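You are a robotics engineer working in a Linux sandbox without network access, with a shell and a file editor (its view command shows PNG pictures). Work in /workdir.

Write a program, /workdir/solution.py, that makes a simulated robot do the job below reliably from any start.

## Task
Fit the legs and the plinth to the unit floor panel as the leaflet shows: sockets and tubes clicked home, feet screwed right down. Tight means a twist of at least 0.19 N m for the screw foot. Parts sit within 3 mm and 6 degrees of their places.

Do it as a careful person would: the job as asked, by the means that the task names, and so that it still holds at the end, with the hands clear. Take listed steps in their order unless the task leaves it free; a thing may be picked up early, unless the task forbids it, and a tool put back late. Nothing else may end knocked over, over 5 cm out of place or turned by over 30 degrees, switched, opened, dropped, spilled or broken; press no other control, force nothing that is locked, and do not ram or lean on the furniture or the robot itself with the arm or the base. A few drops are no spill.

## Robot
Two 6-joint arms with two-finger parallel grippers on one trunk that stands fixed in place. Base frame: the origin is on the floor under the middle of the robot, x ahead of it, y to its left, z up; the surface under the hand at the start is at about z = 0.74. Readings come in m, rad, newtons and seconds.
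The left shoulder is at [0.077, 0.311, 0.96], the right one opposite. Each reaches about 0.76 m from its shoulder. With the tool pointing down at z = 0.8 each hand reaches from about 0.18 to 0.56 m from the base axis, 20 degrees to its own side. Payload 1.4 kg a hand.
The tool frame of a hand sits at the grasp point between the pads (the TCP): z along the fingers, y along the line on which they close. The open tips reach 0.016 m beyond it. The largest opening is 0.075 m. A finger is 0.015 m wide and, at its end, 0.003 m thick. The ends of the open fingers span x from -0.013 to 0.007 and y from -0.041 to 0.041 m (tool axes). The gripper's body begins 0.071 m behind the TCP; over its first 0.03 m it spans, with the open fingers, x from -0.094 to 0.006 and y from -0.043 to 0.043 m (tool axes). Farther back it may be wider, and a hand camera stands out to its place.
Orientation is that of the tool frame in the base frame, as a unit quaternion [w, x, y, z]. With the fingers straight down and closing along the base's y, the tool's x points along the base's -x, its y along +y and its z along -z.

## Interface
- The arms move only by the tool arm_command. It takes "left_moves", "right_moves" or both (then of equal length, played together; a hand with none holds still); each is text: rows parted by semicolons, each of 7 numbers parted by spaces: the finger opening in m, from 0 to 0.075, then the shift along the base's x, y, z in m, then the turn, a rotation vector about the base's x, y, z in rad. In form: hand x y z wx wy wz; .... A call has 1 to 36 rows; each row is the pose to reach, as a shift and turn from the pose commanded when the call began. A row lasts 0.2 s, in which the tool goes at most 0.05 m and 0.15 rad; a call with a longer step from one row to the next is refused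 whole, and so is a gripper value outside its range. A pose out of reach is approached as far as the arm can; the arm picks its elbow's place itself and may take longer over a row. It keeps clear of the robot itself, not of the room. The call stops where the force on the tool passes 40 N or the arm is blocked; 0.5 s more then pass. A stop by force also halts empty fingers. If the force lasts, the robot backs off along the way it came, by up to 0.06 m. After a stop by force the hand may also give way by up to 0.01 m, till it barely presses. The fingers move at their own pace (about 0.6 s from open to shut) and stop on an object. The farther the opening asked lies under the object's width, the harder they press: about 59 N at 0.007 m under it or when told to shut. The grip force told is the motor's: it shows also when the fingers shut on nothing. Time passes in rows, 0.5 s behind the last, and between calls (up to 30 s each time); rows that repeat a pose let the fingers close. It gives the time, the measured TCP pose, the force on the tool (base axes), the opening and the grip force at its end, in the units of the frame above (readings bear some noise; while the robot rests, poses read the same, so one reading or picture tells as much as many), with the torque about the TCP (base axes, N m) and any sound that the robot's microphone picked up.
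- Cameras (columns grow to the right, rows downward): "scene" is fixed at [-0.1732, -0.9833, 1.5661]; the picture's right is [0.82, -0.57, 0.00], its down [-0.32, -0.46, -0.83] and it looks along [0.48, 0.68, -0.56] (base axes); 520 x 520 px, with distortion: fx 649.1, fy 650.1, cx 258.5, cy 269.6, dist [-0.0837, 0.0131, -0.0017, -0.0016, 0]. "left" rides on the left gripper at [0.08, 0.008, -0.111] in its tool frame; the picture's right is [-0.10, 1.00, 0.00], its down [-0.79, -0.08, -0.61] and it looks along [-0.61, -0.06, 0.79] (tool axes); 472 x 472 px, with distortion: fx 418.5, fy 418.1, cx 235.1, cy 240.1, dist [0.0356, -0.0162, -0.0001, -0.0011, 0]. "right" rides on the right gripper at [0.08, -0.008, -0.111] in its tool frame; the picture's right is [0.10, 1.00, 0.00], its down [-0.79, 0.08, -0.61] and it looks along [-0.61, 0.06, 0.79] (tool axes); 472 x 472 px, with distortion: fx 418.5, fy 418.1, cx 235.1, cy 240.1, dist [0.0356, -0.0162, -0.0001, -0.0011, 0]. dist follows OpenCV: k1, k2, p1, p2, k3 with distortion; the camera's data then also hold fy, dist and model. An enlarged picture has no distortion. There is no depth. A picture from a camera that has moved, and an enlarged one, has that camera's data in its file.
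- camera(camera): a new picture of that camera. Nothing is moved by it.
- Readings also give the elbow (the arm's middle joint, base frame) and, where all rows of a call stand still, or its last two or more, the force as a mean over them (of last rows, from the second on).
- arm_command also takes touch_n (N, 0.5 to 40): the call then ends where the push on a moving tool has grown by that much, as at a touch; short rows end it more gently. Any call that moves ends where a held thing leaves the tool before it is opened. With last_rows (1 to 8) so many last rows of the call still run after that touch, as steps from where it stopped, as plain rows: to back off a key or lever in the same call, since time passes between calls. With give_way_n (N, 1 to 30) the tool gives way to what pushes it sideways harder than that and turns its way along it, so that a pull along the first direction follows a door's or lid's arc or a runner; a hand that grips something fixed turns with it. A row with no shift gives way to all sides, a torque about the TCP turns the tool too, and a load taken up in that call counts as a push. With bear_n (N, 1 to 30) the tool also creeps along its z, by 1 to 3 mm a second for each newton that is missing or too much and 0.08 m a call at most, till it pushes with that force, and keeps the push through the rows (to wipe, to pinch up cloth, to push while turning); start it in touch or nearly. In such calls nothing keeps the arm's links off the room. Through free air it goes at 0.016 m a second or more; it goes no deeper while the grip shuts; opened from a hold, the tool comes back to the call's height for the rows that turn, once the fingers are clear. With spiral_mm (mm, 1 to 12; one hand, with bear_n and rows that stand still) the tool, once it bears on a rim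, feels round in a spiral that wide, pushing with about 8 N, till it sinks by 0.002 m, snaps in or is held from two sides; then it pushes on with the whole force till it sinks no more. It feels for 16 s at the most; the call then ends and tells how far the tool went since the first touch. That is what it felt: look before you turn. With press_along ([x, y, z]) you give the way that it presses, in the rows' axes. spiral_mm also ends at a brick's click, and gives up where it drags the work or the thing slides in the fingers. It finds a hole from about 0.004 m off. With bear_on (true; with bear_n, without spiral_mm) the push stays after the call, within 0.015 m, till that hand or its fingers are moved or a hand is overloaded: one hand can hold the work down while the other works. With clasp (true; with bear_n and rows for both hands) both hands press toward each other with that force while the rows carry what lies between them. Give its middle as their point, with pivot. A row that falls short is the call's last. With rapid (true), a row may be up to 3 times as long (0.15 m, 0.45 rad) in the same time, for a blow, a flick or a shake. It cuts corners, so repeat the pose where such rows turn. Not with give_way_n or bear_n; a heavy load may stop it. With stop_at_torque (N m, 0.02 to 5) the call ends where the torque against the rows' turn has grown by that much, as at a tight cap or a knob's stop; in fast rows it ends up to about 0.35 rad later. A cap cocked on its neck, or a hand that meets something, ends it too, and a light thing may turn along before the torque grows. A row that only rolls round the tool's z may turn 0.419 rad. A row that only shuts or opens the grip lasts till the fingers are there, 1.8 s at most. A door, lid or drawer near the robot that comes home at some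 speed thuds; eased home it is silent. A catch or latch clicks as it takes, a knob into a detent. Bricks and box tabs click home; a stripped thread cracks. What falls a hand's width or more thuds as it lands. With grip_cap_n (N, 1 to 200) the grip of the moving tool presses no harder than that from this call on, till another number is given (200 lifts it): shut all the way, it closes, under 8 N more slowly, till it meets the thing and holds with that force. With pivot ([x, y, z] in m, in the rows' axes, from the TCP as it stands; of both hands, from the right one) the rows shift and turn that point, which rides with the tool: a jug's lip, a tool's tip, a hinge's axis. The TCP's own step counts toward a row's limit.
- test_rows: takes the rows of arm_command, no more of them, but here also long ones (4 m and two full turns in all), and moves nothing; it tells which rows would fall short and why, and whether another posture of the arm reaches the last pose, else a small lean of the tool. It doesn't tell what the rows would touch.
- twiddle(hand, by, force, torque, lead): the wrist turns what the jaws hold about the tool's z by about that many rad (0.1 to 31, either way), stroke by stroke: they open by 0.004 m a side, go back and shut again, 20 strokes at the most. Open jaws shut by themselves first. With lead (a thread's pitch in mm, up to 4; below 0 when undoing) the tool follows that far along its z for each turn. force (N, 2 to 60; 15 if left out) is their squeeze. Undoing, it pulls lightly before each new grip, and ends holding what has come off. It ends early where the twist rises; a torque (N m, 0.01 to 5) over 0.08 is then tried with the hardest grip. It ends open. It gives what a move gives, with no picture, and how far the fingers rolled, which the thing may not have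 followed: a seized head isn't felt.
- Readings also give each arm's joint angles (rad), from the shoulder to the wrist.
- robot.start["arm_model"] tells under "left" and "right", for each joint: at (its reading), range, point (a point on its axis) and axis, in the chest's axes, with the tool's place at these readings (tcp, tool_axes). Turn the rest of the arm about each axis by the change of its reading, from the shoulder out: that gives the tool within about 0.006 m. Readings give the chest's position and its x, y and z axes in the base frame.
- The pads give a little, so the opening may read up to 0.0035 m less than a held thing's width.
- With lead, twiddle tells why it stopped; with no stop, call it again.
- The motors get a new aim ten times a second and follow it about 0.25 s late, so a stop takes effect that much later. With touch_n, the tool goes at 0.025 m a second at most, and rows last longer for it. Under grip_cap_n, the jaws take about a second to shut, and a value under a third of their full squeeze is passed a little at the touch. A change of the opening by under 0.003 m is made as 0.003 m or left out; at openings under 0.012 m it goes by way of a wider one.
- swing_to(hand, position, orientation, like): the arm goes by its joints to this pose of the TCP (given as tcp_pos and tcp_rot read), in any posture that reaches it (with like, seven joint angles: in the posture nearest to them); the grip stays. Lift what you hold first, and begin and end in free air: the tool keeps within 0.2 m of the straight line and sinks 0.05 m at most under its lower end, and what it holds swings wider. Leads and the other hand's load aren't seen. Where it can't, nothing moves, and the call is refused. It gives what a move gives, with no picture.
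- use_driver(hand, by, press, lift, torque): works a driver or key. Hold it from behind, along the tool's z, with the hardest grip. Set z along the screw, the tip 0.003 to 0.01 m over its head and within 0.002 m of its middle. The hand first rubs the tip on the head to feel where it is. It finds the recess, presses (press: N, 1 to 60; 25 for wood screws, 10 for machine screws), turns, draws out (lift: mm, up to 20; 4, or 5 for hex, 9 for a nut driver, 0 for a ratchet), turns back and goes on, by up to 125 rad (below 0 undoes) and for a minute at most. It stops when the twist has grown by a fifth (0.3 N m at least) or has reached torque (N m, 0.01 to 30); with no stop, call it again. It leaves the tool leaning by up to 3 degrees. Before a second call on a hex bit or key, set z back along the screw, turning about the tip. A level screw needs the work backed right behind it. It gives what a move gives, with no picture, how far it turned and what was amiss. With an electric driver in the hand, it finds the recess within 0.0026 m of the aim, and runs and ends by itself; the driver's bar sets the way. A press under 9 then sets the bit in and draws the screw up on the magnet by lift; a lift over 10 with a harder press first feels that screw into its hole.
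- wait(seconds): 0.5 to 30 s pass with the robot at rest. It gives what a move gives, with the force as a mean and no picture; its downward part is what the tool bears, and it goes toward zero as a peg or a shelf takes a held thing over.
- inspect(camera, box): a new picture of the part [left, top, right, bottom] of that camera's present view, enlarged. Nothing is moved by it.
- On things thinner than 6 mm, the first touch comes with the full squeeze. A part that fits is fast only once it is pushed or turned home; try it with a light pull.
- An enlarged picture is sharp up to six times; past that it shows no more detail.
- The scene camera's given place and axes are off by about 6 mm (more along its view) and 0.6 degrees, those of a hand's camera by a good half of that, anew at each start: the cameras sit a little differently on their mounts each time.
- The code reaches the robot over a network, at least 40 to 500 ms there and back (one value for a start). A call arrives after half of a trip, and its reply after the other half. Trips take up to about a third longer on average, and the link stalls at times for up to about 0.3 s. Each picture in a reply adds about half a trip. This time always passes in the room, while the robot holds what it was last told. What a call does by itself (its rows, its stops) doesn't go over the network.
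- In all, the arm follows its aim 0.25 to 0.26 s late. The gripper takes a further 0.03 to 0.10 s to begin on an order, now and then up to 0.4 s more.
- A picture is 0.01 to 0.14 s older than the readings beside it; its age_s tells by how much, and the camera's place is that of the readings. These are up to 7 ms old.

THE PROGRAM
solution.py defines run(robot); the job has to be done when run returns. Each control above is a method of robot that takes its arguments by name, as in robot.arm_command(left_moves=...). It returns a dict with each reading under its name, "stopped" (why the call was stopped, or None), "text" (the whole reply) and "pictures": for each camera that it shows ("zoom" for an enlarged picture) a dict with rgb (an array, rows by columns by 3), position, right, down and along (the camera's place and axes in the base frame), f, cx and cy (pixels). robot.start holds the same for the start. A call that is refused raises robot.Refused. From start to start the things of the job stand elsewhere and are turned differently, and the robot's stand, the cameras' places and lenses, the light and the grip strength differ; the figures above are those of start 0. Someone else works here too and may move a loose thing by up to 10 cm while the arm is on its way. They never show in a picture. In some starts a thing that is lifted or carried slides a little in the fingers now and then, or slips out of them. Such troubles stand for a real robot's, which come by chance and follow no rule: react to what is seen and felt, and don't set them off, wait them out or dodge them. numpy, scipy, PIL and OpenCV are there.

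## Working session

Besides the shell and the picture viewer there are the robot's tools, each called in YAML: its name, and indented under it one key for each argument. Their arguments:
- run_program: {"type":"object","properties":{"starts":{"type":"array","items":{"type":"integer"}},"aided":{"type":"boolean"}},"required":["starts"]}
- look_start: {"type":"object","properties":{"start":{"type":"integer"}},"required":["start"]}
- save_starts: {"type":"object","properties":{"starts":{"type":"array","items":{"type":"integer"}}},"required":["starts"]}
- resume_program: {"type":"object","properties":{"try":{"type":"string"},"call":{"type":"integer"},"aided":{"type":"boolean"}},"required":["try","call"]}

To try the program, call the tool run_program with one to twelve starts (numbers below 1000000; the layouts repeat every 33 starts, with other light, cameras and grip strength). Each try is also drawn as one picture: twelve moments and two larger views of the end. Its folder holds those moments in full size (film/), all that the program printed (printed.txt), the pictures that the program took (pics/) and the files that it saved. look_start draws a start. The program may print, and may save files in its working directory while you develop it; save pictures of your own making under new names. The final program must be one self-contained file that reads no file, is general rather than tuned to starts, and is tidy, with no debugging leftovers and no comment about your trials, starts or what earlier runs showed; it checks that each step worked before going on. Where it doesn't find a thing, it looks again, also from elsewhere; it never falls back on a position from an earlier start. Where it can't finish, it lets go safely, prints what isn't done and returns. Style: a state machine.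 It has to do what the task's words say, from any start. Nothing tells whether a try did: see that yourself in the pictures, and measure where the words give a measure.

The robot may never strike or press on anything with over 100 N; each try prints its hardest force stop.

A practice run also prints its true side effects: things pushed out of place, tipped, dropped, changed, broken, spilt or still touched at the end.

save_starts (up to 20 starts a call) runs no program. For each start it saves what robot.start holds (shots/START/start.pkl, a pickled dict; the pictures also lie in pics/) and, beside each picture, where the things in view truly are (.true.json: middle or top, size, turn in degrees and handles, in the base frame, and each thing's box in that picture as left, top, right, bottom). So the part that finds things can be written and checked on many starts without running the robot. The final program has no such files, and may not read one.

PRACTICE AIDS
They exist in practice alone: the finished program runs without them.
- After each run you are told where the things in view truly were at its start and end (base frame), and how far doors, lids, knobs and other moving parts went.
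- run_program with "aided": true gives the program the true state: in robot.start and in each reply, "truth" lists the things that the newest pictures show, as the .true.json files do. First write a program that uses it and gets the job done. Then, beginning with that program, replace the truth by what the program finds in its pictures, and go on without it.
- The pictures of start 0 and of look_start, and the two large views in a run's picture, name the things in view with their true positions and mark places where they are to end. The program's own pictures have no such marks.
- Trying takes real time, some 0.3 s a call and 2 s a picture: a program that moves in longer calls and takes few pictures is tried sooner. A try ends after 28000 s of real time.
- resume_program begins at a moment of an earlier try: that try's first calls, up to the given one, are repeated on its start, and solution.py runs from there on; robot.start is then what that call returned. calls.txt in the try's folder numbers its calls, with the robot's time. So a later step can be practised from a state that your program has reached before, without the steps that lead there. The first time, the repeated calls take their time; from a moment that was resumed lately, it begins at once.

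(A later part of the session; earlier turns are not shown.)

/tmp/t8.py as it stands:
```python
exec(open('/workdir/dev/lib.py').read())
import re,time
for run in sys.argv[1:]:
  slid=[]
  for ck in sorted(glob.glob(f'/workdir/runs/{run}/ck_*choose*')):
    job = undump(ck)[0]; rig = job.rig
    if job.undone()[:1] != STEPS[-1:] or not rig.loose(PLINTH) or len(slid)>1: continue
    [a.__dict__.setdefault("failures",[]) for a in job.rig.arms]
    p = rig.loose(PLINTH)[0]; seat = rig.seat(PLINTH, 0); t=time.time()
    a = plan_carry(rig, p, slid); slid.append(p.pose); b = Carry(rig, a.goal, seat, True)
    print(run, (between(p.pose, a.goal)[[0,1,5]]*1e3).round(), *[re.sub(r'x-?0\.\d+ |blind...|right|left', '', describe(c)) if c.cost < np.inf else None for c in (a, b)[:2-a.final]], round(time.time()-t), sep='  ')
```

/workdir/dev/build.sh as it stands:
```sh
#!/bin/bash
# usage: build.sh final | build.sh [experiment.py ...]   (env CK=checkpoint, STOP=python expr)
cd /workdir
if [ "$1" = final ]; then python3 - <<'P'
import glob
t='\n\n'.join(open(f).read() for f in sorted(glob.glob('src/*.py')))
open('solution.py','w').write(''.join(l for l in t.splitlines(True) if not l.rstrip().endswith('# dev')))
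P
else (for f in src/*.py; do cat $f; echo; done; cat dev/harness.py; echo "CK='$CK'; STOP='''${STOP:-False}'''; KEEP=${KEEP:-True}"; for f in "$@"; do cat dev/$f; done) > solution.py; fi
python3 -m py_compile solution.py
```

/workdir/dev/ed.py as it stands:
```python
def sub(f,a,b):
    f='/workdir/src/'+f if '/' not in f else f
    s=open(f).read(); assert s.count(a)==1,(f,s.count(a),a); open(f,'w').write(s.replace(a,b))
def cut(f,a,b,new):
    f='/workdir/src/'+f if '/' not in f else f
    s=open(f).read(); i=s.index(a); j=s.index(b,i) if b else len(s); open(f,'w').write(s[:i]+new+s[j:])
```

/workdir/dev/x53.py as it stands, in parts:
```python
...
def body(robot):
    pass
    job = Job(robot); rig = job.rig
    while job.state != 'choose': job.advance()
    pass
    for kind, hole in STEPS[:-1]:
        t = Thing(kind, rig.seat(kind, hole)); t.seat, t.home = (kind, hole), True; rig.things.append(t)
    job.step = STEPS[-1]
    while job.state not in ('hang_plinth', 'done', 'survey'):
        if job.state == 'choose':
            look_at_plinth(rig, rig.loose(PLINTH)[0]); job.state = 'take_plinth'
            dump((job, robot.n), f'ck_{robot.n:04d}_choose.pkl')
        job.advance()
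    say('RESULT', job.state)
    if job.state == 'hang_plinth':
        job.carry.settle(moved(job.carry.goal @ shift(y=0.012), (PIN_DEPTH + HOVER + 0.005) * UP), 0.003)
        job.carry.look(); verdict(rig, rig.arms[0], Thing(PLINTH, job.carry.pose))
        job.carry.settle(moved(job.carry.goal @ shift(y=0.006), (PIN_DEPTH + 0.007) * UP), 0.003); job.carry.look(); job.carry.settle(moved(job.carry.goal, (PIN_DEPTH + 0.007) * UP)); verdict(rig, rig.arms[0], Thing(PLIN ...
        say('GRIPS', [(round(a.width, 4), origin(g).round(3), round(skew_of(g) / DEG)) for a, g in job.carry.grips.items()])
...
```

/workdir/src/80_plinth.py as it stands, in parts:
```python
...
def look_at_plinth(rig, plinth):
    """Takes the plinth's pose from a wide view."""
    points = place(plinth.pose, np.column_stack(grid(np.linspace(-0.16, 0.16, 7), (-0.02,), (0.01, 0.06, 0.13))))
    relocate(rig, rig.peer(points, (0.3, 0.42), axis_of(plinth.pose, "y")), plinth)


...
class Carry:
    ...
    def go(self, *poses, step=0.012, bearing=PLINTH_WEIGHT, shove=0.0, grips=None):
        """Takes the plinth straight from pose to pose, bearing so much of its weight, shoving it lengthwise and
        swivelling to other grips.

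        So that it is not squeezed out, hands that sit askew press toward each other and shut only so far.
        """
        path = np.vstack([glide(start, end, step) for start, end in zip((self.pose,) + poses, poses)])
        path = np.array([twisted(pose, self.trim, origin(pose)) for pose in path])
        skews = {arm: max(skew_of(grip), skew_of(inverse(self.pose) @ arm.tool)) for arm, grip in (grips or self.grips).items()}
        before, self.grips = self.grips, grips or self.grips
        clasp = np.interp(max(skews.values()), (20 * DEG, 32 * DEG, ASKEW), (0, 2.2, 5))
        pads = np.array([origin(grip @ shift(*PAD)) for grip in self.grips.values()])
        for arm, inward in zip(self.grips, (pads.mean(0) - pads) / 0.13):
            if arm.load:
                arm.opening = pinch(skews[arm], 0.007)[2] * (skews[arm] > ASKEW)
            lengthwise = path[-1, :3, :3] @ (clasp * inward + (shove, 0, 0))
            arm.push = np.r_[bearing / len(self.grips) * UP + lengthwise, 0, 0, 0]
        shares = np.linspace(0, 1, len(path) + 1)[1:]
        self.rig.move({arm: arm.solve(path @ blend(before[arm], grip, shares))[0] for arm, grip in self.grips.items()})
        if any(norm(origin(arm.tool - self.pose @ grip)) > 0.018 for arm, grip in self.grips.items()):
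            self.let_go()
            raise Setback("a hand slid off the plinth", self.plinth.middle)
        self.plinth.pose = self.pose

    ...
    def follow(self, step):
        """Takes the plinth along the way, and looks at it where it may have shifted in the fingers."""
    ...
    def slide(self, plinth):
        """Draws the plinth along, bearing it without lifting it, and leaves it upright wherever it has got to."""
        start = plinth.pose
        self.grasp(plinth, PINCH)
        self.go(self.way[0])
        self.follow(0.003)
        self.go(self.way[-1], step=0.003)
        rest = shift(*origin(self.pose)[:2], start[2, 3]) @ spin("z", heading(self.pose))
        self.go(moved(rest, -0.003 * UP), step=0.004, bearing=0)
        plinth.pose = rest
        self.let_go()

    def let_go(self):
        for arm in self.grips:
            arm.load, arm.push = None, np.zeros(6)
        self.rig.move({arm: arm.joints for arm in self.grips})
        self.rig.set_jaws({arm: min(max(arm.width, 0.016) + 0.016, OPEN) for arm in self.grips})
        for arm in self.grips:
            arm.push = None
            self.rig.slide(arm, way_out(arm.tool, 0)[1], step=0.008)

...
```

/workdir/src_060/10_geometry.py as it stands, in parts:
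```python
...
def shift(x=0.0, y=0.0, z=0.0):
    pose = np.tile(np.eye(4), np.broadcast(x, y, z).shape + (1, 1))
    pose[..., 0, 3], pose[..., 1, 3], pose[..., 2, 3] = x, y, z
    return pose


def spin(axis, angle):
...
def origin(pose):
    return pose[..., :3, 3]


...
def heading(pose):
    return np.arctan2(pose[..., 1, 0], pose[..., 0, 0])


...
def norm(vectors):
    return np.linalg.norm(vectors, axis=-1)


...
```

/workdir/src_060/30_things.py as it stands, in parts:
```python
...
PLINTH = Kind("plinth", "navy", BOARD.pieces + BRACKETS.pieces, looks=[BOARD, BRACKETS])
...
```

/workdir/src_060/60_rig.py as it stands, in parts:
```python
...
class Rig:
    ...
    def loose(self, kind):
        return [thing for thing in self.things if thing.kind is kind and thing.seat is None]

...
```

```bash
cd /workdir && export OMP_NUM_THREADS=1; python3 - <<'EOF'
exec(open('dev/ed.py').read())
f='80_plinth.py'
sub(f,"""        if any(norm(origin(arm.tool - self.pose @ grip)) > 0.018 for arm, grip in self.grips.items()):
            self.let_go()
""","""        if not self.lifted and any(norm(origin(arm.tool - self.pose @ grip)) > 0.018 for arm, grip in self.grips.items()):
""")
cut(f,"""        self.go(self.way[0])
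        self.follow(0.003)""","    def let_go","""        try:
            self.go(self.way[0])
            self.follow(0.003)
            self.go(self.way[-1], step=0.003)
            self.go(shift(*origin(self.pose)[:2], start[2, 3] - 0.003) @ spin("z", heading(self.pose)), step=0.004, bearing=0)
        finally:
            plinth.pose = shift(*origin(plinth.pose)[:2], start[2, 3]) @ spin("z", heading(plinth.pose))
            self.let_go()

""")
# x53: go on after setbacks
sub('dev/x53.py',"while job.state not in ('hang_plinth', 'done', 'survey'):","while job.state not in ('hang_plinth', 'done', 'finish') and job.setbacks[job.step] < 3:")
sub('dev/x53.py',"""            look_at_plinth(rig, rig.loose(PLINTH)[0]); job.state = 'take_plinth'
""","""            if not rig.loose(PLINTH): break
            try: look_at_plinth(rig, rig.loose(PLINTH)[0]); job.state = 'take_plinth'
            except Setback as e: job.doubtful = e.where; job.state = 'survey'; job.setbacks[job.step] += 1
""")
EOF
dev/build.sh x53.py; (python3 /tmp/t8.py 063_start180 063_start48 > /tmp/o1 &  python3 /tmp/t8.py 063_start64 063_start97 > /tmp/o2; wait); cat /tmp/o1 /tmp/o2
```

```text
063_start180  [-49.  24. -70.]   h0.109 t84 m50>30  |  h0.113 t72 m50>50  cost 17.0 z0.74 rest   h0.085 t72 m30>30  |  h0.100 t72 m30>30  cost 7.1 z0.81 final  58
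063_start48  [-54.  10. -70.]   h0.109 t84 m50>30  |  h0.113 t72 m55>55  cost 18.5 z0.74 rest   h0.085 t72 m30>30  |  h0.100 t72 m30>30  cost 7.6 z0.81 final  54
063_start64  [ -39.  -15. -140.]   h0.100 t72 m50>25  |  h0.086 t68 m40>40  cost 12.0 z0.75 rest   h0.086 t68 m25>25  |  h0.098 t76 m30>30  cost 7.8 z0.81 final  48
063_start97  [-42.  -4. -70.]   h0.100 t72 m50>30  |  h0.086 t68 m40>40  cost 12.6 z0.75 rest   h0.100 t72 m30>30  |  h0.086 t68 m30>30  cost 6.9 z0.81 final  48
```

run_program:
  starts: [64,97,130,163,196,229,48,81,114,180]
  aided: true

```text
start 64: the program ran to its end; ended at 451 s after 193 calls; force stops 0; side effects: leg plinth is still touched; picture: runs/064_start64/film.png
truly, at the start (base frame, m): unit floor panel middle [0.549, -0.106, 0.749], turned -90.0 degrees; plinth clip middle [0.389, 0.01, 0.748], turned 164.0 degrees; plinth clip middle [0.408, -0.586, 0.748], turned -81.0 degrees; short navy plinth middle [0.738, -0.044, 0.805], turned -84.0 degrees; leg socket middle [0.555, 0.328, 0.758], turned 135.0 degrees; leg tube middle [0.376, 0.139, 0.756], turned 84.0 degrees; screw foot middle [0.422, 0.331, 0.76], turned 54.0 degrees; leg socket middle [0.524, -0.313, 0.768], turned -97.0 degrees; leg tube middle [0.379, -0.302, 0.756], turned -14.0 degrees; screw foot middle [0.75, -0.411, 0.76], turned -62.0 degrees; leg socket middle [0.484, 0.101, 0.759], turned -59.0 degrees; leg tube middle [0.395, 0.199, 0.79], turned -76.0 degrees; screw foot middle [0.698, 0.209, 0.76], turned -162.0 degrees; leg socket middle [0.513, -0.4, 0.768], turned -97.0 degrees; leg tube middle [0.389, -0.436, 0.756], turned -82.0 degrees; screw foot middle [0.372, -0.198, 0.76], turned 154.0 degrees
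truly, at the end (base frame, m): unit floor panel middle [0.549, -0.106, 0.749], turned -90.0 degrees; plinth clip middle [0.389, 0.01, 0.748], turned 164.0 degrees; plinth clip middle [0.408, -0.586, 0.748], turned -81.0 degrees; short navy plinth middle [0.65, -0.107, 0.838], turned -90.0 degrees; leg socket middle [0.555, 0.328, 0.758], turned 135.0 degrees; leg tube middle [0.376, 0.139, 0.756], turned 84.0 degrees; screw foot middle [0.422, 0.331, 0.76], turned 54.0 degrees; leg socket middle [0.523, -0.313, 0.768], turned -97.0 degrees; leg tube middle [0.379, -0.302, 0.756], turned -14.0 degrees; screw foot middle [0.698, 0.209, 0.76], turned -162.0 degrees; leg socket middle [0.513, -0.401, 0.768], turned -97.0 degrees; leg tube middle [0.389, -0.436, 0.756], turned -82.0 degrees; screw foot middle [0.372, -0.198, 0.76], turned 154.0 degrees; plinth holder middle [0.707, -0.052, 0.754], turned -86.0 degrees; leg parts holder middle [0.584, 0.145, 0.751], turned -92.0 degrees; leg parts holder middle [0.562, -0.362, 0.751], turned -97.0 degrees

start 97: the program ran to its end; ended at 473 s after 226 calls; force stops 0; side effects: leg plinth is still touched; picture: runs/064_start97/film.png
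truly, at the start (base frame, m): unit floor panel middle [0.549, -0.106, 0.749], turned -90.0 degrees; plinth clip middle [0.389, 0.01, 0.748], turned 164.0 degrees; plinth clip middle [0.408, -0.586, 0.748], turned -81.0 degrees; short navy plinth middle [0.738, -0.044, 0.805], turned -84.0 degrees; leg socket middle [0.555, 0.328, 0.758], turned 135.0 degrees; leg tube middle [0.376, 0.139, 0.756], turned 84.0 degrees; screw foot middle [0.422, 0.331, 0.76], turned 54.0 degrees; leg socket middle [0.524, -0.313, 0.768], turned -97.0 degrees; leg tube middle [0.379, -0.302, 0.756], turned -14.0 degrees; screw foot middle [0.75, -0.411, 0.76], turned -62.0 degrees; leg socket middle [0.484, 0.101, 0.759], turned -59.0 degrees; leg tube middle [0.395, 0.199, 0.79], turned -76.0 degrees; screw foot middle [0.698, 0.209, 0.76], turned -162.0 degrees; leg socket middle [0.513, -0.4, 0.768], turned -97.0 degrees; leg tube middle [0.389, -0.436, 0.756], turned -82.0 degrees; screw foot middle [0.372, -0.198, 0.76], turned 154.0 degrees
truly, at the end (base frame, m): unit floor panel middle [0.549, -0.106, 0.749], turned -90.0 degrees; plinth clip middle [0.389, 0.01, 0.748], turned 164.0 degrees; plinth clip middle [0.408, -0.586, 0.748], turned -81.0 degrees; short navy plinth middle [0.647, -0.108, 0.844], turned -90.0 degrees; screw foot middle [0.422, 0.331, 0.76], turned 54.0 degrees; leg socket middle [0.524, -0.313, 0.768], turned -97.0 degrees; leg tube middle [0.379, -0.302, 0.756], turned -14.0 degrees; screw foot middle [0.75, -0.411, 0.76], turned -62.0 degrees; leg socket middle [0.484, 0.101, 0.759], turned -59.0 degrees; leg tube middle [0.395, 0.199, 0.79], turned -76.0 degrees; screw foot middle [0.698, 0.209, 0.76], turned -162.0 degrees; leg socket middle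 [0.513, -0.4, 0.768], turned -97.0 degrees; leg tube middle [0.389, -0.436, 0.756], turned -82.0 degrees; screw foot middle [0.372, -0.198, 0.76], turned 154.0 degrees; leg parts holder middle [0.584, 0.145, 0.751], turned -92.0 degrees; leg parts holder middle [0.562, -0.362, 0.751], turned -97.0 degrees

start 130: the program ran to its end; ended at 423 s after 193 calls; force stops 0; side effects: leg plinth is still touched; picture: runs/064_start130/film.png
truly, at the start (base frame, m): unit floor panel middle [0.549, -0.106, 0.749], turned -90.0 degrees; plinth clip middle [0.389, 0.01, 0.748], turned 164.0 degrees; plinth clip middle [0.408, -0.586, 0.748], turned -81.0 degrees; short navy plinth middle [0.738, -0.044, 0.805], turned -84.0 degrees; leg socket middle [0.555, 0.328, 0.758], turned 135.0 degrees; leg tube middle [0.376, 0.139, 0.756], turned 84.0 degrees; leg socket middle [0.524, -0.313, 0.768], turned -97.0 degrees; leg tube middle [0.379, -0.302, 0.756], turned -14.0 degrees; screw foot middle [0.75, -0.411, 0.76], turned -62.0 degrees; leg socket middle [0.484, 0.101, 0.759], turned -59.0 degrees; leg tube middle [0.395, 0.199, 0.79], turned -76.0 degrees; screw foot middle [0.698, 0.209, 0.76], turned -162.0 degrees; leg socket middle [0.513, -0.4, 0.768], turned -97.0 degrees; leg tube middle [0.389, -0.436, 0.756], turned -82.0 degrees; screw foot middle [0.372, -0.198, 0.76], turned 154.0 degrees; leg parts holder middle [0.584, 0.145, 0.751], turned -92.0 degrees
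truly, at the end (base frame, m): unit floor panel middle [0.549, -0.106, 0.749], turned -90.0 degrees; plinth clip middle [0.389, 0.01, 0.748], turned 164.0 degrees; plinth clip middle [0.408, -0.586, 0.748], turned -81.0 degrees; short navy plinth middle [0.649, -0.108, 0.839], turned -90.0 degrees; leg socket middle [0.555, 0.328, 0.758], turned 135.0 degrees; leg tube middle [0.376, 0.139, 0.756], turned 84.0 degrees; screw foot middle [0.422, 0.331, 0.76], turned 54.0 degrees; leg socket middle [0.524, -0.313, 0.768], turned -97.0 degrees; leg tube middle [0.379, -0.302, 0.756], turned -14.0 degrees; screw foot middle [0.75, -0.411, 0.76], turned -62.0 degrees; leg socket middle [0.484, 0.101, 0.759], turned -59.0 degrees; leg tube middle [0.395, 0.199, 0.79], turned -76.0 degrees; screw foot middle [0.698, 0.209, 0.76], turned -162.0 degrees; leg socket middle [0.513, -0.4, 0.768], turned -97.0 degrees; leg tube middle [0.389, -0.436, 0.756], turned -82.0 degrees; screw foot middle [0.372, -0.198, 0.76], turned 154.0 degrees

start 163: the program ran to its end; ended at 491 s after 229 calls; force stops 0; side effects: leg plinth is still touched; picture: runs/064_start163/film.png
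truly, at the start (base frame, m): unit floor panel middle [0.549, -0.106, 0.749], turned -90.0 degrees; plinth clip middle [0.389, 0.01, 0.748], turned 164.0 degrees; plinth clip middle [0.408, -0.586, 0.748], turned -81.0 degrees; short navy plinth middle [0.738, -0.044, 0.805], turned -84.0 degrees; leg socket middle [0.555, 0.328, 0.758], turned 135.0 degrees; leg tube middle [0.376, 0.139, 0.756], turned 84.0 degrees; screw foot middle [0.422, 0.331, 0.76], turned 54.0 degrees; leg socket middle [0.524, -0.313, 0.768], turned -97.0 degrees; leg tube middle [0.379, -0.302, 0.756], turned -14.0 degrees; screw foot middle [0.75, -0.411, 0.76], turned -62.0 degrees; leg socket middle [0.484, 0.101, 0.759], turned -59.0 degrees; leg tube middle [0.395, 0.199, 0.79], turned -76.0 degrees; screw foot middle [0.698, 0.209, 0.76], turned -162.0 degrees; leg socket middle [0.513, -0.4, 0.768], turned -97.0 degrees; leg tube middle [0.389, -0.436, 0.756], turned -82.0 degrees; screw foot middle [0.372, -0.198, 0.76], turned 154.0 degrees
truly, at the end (base frame, m): unit floor panel middle [0.549, -0.106, 0.749], turned -90.0 degrees; plinth clip middle [0.389, 0.01, 0.748], turned 164.0 degrees; plinth clip middle [0.408, -0.586, 0.748], turned -81.0 degrees; short navy plinth middle [0.645, -0.11, 0.841], turned -90.0 degrees; leg socket middle [0.555, 0.328, 0.758], turned 135.0 degrees; leg tube middle [0.376, 0.139, 0.756], turned 84.0 degrees; screw foot middle [0.422, 0.331, 0.76], turned 54.0 degrees; leg socket middle [0.524, -0.313, 0.768], turned -97.0 degrees; leg tube middle [0.379, -0.302, 0.756], turned -14.0 degrees; screw foot middle [0.75, -0.411, 0.76], turned -62.0 degrees; leg socket middle [0.484, 0.101, 0.759], turned -59.0 degrees; leg tube middle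 [0.395, 0.199, 0.79], turned -76.0 degrees; screw foot middle [0.698, 0.209, 0.76], turned -162.0 degrees; leg socket middle [0.513, -0.4, 0.768], turned -97.0 degrees; leg tube middle [0.389, -0.436, 0.756], turned -82.0 degrees; screw foot middle [0.372, -0.198, 0.76], turned 154.0 degrees

start 196: the program ran to its end; ended at 459 s after 226 calls; force stops 0; side effects: leg plinth is still touched; picture: runs/064_start196/film.png
truly, at the start (base frame, m): unit floor panel middle [0.549, -0.106, 0.749], turned -90.0 degrees; plinth clip middle [0.389, 0.01, 0.748], turned 164.0 degrees; plinth clip middle [0.408, -0.586, 0.748], turned -81.0 degrees; short navy plinth middle [0.738, -0.044, 0.805], turned -84.0 degrees; leg socket middle [0.555, 0.328, 0.758], turned 135.0 degrees; leg tube middle [0.376, 0.139, 0.756], turned 84.0 degrees; screw foot middle [0.422, 0.331, 0.76], turned 54.0 degrees; leg socket middle [0.524, -0.313, 0.768], turned -97.0 degrees; leg tube middle [0.379, -0.302, 0.756], turned -14.0 degrees; screw foot middle [0.75, -0.411, 0.76], turned -62.0 degrees; leg socket middle [0.484, 0.101, 0.759], turned -59.0 degrees; leg tube middle [0.395, 0.199, 0.79], turned -76.0 degrees; screw foot middle [0.698, 0.209, 0.76], turned -162.0 degrees; leg socket middle [0.513, -0.4, 0.768], turned -97.0 degrees; leg tube middle [0.389, -0.436, 0.756], turned -82.0 degrees; screw foot middle [0.372, -0.198, 0.76], turned 154.0 degrees
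truly, at the end (base frame, m): unit floor panel middle [0.549, -0.106, 0.749], turned -90.0 degrees; plinth clip middle [0.389, 0.01, 0.748], turned 164.0 degrees; plinth clip middle [0.408, -0.586, 0.748], turned -81.0 degrees; short navy plinth middle [0.645, -0.107, 0.84], turned -90.0 degrees; leg socket middle [0.555, 0.328, 0.758], turned 135.0 degrees; leg tube middle [0.376, 0.139, 0.756], turned 84.0 degrees; screw foot middle [0.422, 0.331, 0.76], turned 54.0 degrees; leg socket middle [0.524, -0.313, 0.768], turned -97.0 degrees; leg tube middle [0.379, -0.302, 0.756], turned -14.0 degrees; screw foot middle [0.75, -0.411, 0.76], turned -62.0 degrees; leg socket middle [0.484, 0.101, 0.759], turned -59.0 degrees; leg tube middle [0.395, 0.199, 0.79], turned -76.0 degrees; leg socket middle [0.513, -0.4, 0.768], turned -97.0 degrees; leg tube middle [0.389, -0.436, 0.756], turned -82.0 degrees; plinth holder middle [0.711, -0.048, 0.754], turned -89.0 degrees; leg parts holder middle [0.584, 0.145, 0.751], turned -92.0 degrees

start 229: the program ran to its end; ended at 390 s after 195 calls; force stops 0; side effects: leg plinth is still touched; picture: runs/064_start229/film.png
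truly, at the start (base frame, m): unit floor panel middle [0.549, -0.106, 0.749], turned -90.0 degrees; plinth clip middle [0.389, 0.01, 0.748], turned 164.0 degrees; plinth clip middle [0.408, -0.586, 0.748], turned -81.0 degrees; short navy plinth middle [0.738, -0.044, 0.805], turned -84.0 degrees; leg socket middle [0.555, 0.328, 0.758], turned 135.0 degrees; leg tube middle [0.376, 0.139, 0.756], turned 84.0 degrees; screw foot middle [0.422, 0.331, 0.76], turned 54.0 degrees; leg socket middle [0.524, -0.313, 0.768], turned -97.0 degrees; leg tube middle [0.379, -0.302, 0.756], turned -14.0 degrees; screw foot middle [0.75, -0.411, 0.76], turned -62.0 degrees; leg socket middle [0.484, 0.101, 0.759], turned -59.0 degrees; leg tube middle [0.395, 0.199, 0.79], turned -76.0 degrees; screw foot middle [0.698, 0.209, 0.76], turned -162.0 degrees; leg socket middle [0.513, -0.4, 0.768], turned -97.0 degrees; leg tube middle [0.389, -0.436, 0.756], turned -82.0 degrees; screw foot middle [0.372, -0.198, 0.76], turned 154.0 degrees
truly, at the end (base frame, m): unit floor panel middle [0.549, -0.106, 0.749], turned -90.0 degrees; plinth clip middle [0.389, 0.01, 0.748], turned 164.0 degrees; plinth clip middle [0.408, -0.586, 0.748], turned -81.0 degrees; short navy plinth middle [0.651, -0.105, 0.844], turned -90.0 degrees; leg socket middle [0.555, 0.328, 0.758], turned 135.0 degrees; leg tube middle [0.376, 0.139, 0.756], turned 84.0 degrees; screw foot middle [0.422, 0.331, 0.76], turned 54.0 degrees; leg socket middle [0.523, -0.313, 0.768], turned -97.0 degrees; leg tube middle [0.379, -0.302, 0.756], turned -14.0 degrees; screw foot middle [0.75, -0.411, 0.76], turned -62.0 degrees; leg socket middle [0.484, 0.101, 0.759], turned -59.0 degrees; leg tube middle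 [0.395, 0.199, 0.79], turned -76.0 degrees; screw foot middle [0.698, 0.209, 0.76], turned -162.0 degrees; leg socket middle [0.513, -0.401, 0.768], turned -97.0 degrees; leg tube middle [0.389, -0.436, 0.756], turned -82.0 degrees; screw foot middle [0.372, -0.198, 0.76], turned 154.0 degrees

start 48: the program ran to its end; ended at 755 s after 312 calls; force stops 0; side effects: leg plinth is still touched; picture: runs/064_start48/film.png
truly, at the start (base frame, m): unit floor panel middle [0.495, -0.1, 0.749], turned -90.0 degrees; plinth clip middle [0.39, 0.401, 0.748], turned 53.0 degrees; plinth clip middle [0.47, -0.524, 0.748], turned 94.0 degrees; short navy plinth middle [0.758, -0.09, 0.8], turned -86.0 degrees; leg tube middle [0.352, 0.111, 0.756], turned 38.0 degrees; screw foot middle [0.605, 0.321, 0.76], turned -165.0 degrees; leg socket middle [0.48, -0.321, 0.768], turned -90.0 degrees; leg tube middle [0.323, -0.166, 0.756], turned 83.0 degrees; screw foot middle [0.386, -0.442, 0.76], turned -84.0 degrees; leg socket middle [0.427, 0.11, 0.759], turned 4.0 degrees; leg tube middle [0.41, 0.251, 0.756], turned 71.0 degrees; screw foot middle [0.675, 0.151, 0.76], turned 148.0 degrees; leg socket middle [0.48, -0.409, 0.768], turned -90.0 degrees; leg tube middle [0.34, -0.333, 0.756], turned 120.0 degrees; screw foot middle [0.681, -0.418, 0.76], turned 61.0 degrees; leg parts holder middle [0.524, -0.365, 0.751], turned -90.0 degrees
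truly, at the end (base frame, m): unit floor panel middle [0.495, -0.1, 0.749], turned -90.0 degrees; plinth clip middle [0.39, 0.401, 0.748], turned 53.0 degrees; plinth clip middle [0.47, -0.524, 0.748], turned 94.0 degrees; short navy plinth middle [0.593, -0.105, 0.842], turned -90.0 degrees; leg socket middle [0.502, 0.291, 0.758], turned 89.0 degrees; leg tube middle [0.352, 0.111, 0.756], turned 38.0 degrees; screw foot middle [0.605, 0.321, 0.76], turned -165.0 degrees; leg socket middle [0.48, -0.321, 0.768], turned -90.0 degrees; leg tube middle [0.323, -0.166, 0.756], turned 83.0 degrees; screw foot middle [0.386, -0.442, 0.76], turned -84.0 degrees; leg socket middle [0.422, 0.111, 0.759], turned 6.0 degrees; leg tube middle [0.41, 0.251, 0.756], turned 71.0 degrees; screw foot middle [0.675, 0.151, 0.76], turned 148.0 degrees; leg socket middle [0.48, -0.409, 0.768], turned -90.0 degrees; leg tube middle [0.34, -0.333, 0.756], turned 120.0 degrees; screw foot middle [0.681, -0.418, 0.76], turned 61.0 degrees
take_plinth: the plinth was missed
take_plinth: the plinth was missed

start 81: the program ran to its end; ended at 499 s after 252 calls; force stops 0; side effects: leg plinth is still touched; picture: runs/064_start81/film.png
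truly, at the start (base frame, m): unit floor panel middle [0.495, -0.1, 0.749], turned -90.0 degrees; plinth clip middle [0.39, 0.401, 0.748], turned 53.0 degrees; plinth clip middle [0.47, -0.524, 0.748], turned 94.0 degrees; short navy plinth middle [0.758, -0.09, 0.8], turned -86.0 degrees; leg socket middle [0.502, 0.291, 0.758], turned 89.0 degrees; leg tube middle [0.352, 0.111, 0.756], turned 38.0 degrees; screw foot middle [0.605, 0.321, 0.76], turned -165.0 degrees; leg socket middle [0.48, -0.321, 0.768], turned -90.0 degrees; leg tube middle [0.323, -0.166, 0.756], turned 83.0 degrees; screw foot middle [0.386, -0.442, 0.76], turned -84.0 degrees; leg socket middle [0.427, 0.11, 0.759], turned 4.0 degrees; leg tube middle [0.41, 0.251, 0.756], turned 71.0 degrees; screw foot middle [0.675, 0.151, 0.76], turned 148.0 degrees; leg socket middle [0.48, -0.409, 0.768], turned -90.0 degrees; leg tube middle [0.34, -0.333, 0.756], turned 120.0 degrees; screw foot middle [0.681, -0.418, 0.76], turned 61.0 degrees
truly, at the end (base frame, m): unit floor panel middle [0.495, -0.1, 0.749], turned -90.0 degrees; plinth clip middle [0.39, 0.401, 0.748], turned 53.0 degrees; plinth clip middle [0.47, -0.524, 0.748], turned 94.0 degrees; short navy plinth middle [0.587, -0.101, 0.838], turned -91.0 degrees; leg socket middle [0.502, 0.291, 0.758], turned 89.0 degrees; leg tube middle [0.352, 0.111, 0.756], turned 38.0 degrees; screw foot middle [0.605, 0.321, 0.76], turned -165.0 degrees; leg socket middle [0.48, -0.321, 0.768], turned -90.0 degrees; leg tube middle [0.323, -0.166, 0.756], turned 83.0 degrees; screw foot middle [0.386, -0.442, 0.76], turned -84.0 degrees; leg socket middle [0.427, 0.11, 0.759], turned 4.0 degrees; leg tube middle [0.41, 0.251, 0.756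], turned 71.0 degrees; screw foot middle [0.675, 0.151, 0.76], turned 148.0 degrees; leg socket middle [0.48, -0.409, 0.768], turned -90.0 degrees; leg tube middle [0.34, -0.333, 0.756], turned 120.0 degrees; screw foot middle [0.681, -0.418, 0.76], turned 61.0 degrees
take_plinth: a hand slid off the plinth

start 114: the program ran to its end; ended at 394 s after 201 calls; force stops 0; side effects: leg plinth is still touched; picture: runs/064_start114/film.png
truly, at the start (base frame, m): unit floor panel middle [0.495, -0.1, 0.749], turned -90.0 degrees; plinth clip middle [0.39, 0.401, 0.748], turned 53.0 degrees; plinth clip middle [0.47, -0.524, 0.748], turned 94.0 degrees; short navy plinth middle [0.758, -0.09, 0.8], turned -86.0 degrees; leg socket middle [0.502, 0.291, 0.758], turned 89.0 degrees; leg tube middle [0.352, 0.111, 0.756], turned 38.0 degrees; screw foot middle [0.605, 0.321, 0.76], turned -165.0 degrees; leg socket middle [0.48, -0.321, 0.768], turned -90.0 degrees; leg tube middle [0.323, -0.166, 0.756], turned 83.0 degrees; screw foot middle [0.386, -0.442, 0.76], turned -84.0 degrees; leg tube middle [0.41, 0.251, 0.756], turned 71.0 degrees; screw foot middle [0.675, 0.151, 0.76], turned 148.0 degrees; leg socket middle [0.48, -0.409, 0.768], turned -90.0 degrees; leg tube middle [0.34, -0.333, 0.756], turned 120.0 degrees; screw foot middle [0.681, -0.418, 0.76], turned 61.0 degrees; leg parts holder middle [0.524, -0.365, 0.751], turned -90.0 degrees
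truly, at the end (base frame, m): unit floor panel middle [0.495, -0.1, 0.749], turned -90.0 degrees; plinth clip middle [0.39, 0.401, 0.748], turned 53.0 degrees; plinth clip middle [0.47, -0.524, 0.748], turned 94.0 degrees; short navy plinth middle [0.592, -0.102, 0.84], turned -90.0 degrees; leg socket middle [0.502, 0.291, 0.758], turned 89.0 degrees; leg tube middle [0.352, 0.111, 0.756], turned 38.0 degrees; screw foot middle [0.605, 0.321, 0.76], turned -165.0 degrees; leg socket middle [0.48, -0.321, 0.768], turned -90.0 degrees; leg tube middle [0.323, -0.166, 0.756], turned 83.0 degrees; screw foot middle [0.386, -0.442, 0.76], turned -84.0 degrees; leg socket middle [0.427, 0.11, 0.759], turned 4.0 degrees; leg tube middle [0.41, 0.251, 0.756], turned 71.0 degrees; leg socket middle [0.48, -0.409, 0.768], turned -90.0 degrees; leg tube middle [0.34, -0.333, 0.756], turned 120.0 degrees; screw foot middle [0.681, -0.418, 0.76], turned 61.0 degrees; leg parts holder middle [0.525, 0.165, 0.751], turned -90.0 degrees

start 180: the program ran to its end; ended at 521 s after 237 calls; force stops 0; side effects: none; picture: runs/064_start180/film.png
truly, at the start (base frame, m): unit floor panel middle [0.495, -0.1, 0.749], turned -90.0 degrees; plinth clip middle [0.39, 0.401, 0.748], turned 53.0 degrees; plinth clip middle [0.47, -0.524, 0.748], turned 94.0 degrees; short navy plinth middle [0.758, -0.09, 0.8], turned -86.0 degrees; leg socket middle [0.502, 0.291, 0.758], turned 89.0 degrees; leg tube middle [0.352, 0.111, 0.756], turned 38.0 degrees; screw foot middle [0.605, 0.321, 0.76], turned -165.0 degrees; leg socket middle [0.48, -0.321, 0.768], turned -90.0 degrees; leg tube middle [0.323, -0.166, 0.756], turned 83.0 degrees; screw foot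 middle [0.386, -0.442, 0.76], turned -84.0 degrees; leg socket middle [0.427, 0.11, 0.759], turned 4.0 degrees; leg tube middle [0.41, 0.251, 0.756], turned 71.0 degrees; screw foot middle [0.675, 0.151, 0.76], turned 148.0 degrees; leg socket middle [0.48, -0.409, 0.768], turned -90.0 degrees; leg tube middle [0.34, -0.333, 0.756], turned 120.0 degrees; screw foot middle [0.681, -0.418, 0.76], turned 61.0 degrees
truly, at the end (base frame, m): unit floor panel middle [0.495, -0.1, 0.749], turned -90.0 degrees; plinth clip middle [0.47, -0.524, 0.748], turned 94.0 degrees; short navy plinth middle [0.741, -0.05, 0.801], turned -113.0 degrees; leg socket middle [0.502, 0.291, 0.758], turned 89.0 degrees; leg tube middle [0.352, 0.111, 0.756], turned 38.0 degrees; screw foot middle [0.605, 0.321, 0.76], turned -165.0 degrees; leg socket middle [0.48, -0.321, 0.768], turned -90.0 degrees; leg tube middle [0.323, -0.166, 0.756], turned 83.0 degrees; screw foot middle [0.386, -0.442, 0.76], turned -84.0 degrees; leg socket middle [0.427, 0.11, 0.759], turned 4.0 degrees; leg tube middle [0.41, 0.251, 0.756], turned 71.0 degrees; screw foot middle [0.675, 0.151, 0.76], turned 148.0 degrees; leg socket middle [0.48, -0.409, 0.768], turned -90.0 degrees; leg tube middle [0.34, -0.333, 0.756], turned 120.0 degrees; screw foot middle [0.681, -0.418, 0.76], turned 61.0 degrees; plinth holder middle [0.664, -0.078, 0.754], turned -94.0 degrees
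take_plinth: a hand slid off the plinth
take_plinth: the plinth cannot be brought to its seat
take_plinth: the plinth cannot be brought to its seat
```

```bash
cd /workdir && cp -r src src_064 && dev/build.sh && python3 -c "import ast;ast.parse(open('solution.py').read())" && du -sh runs | tail -1; df -h . | tail -1
```

```text
11G	runs
/dev/vda        252G   24G   58G  30% /
```

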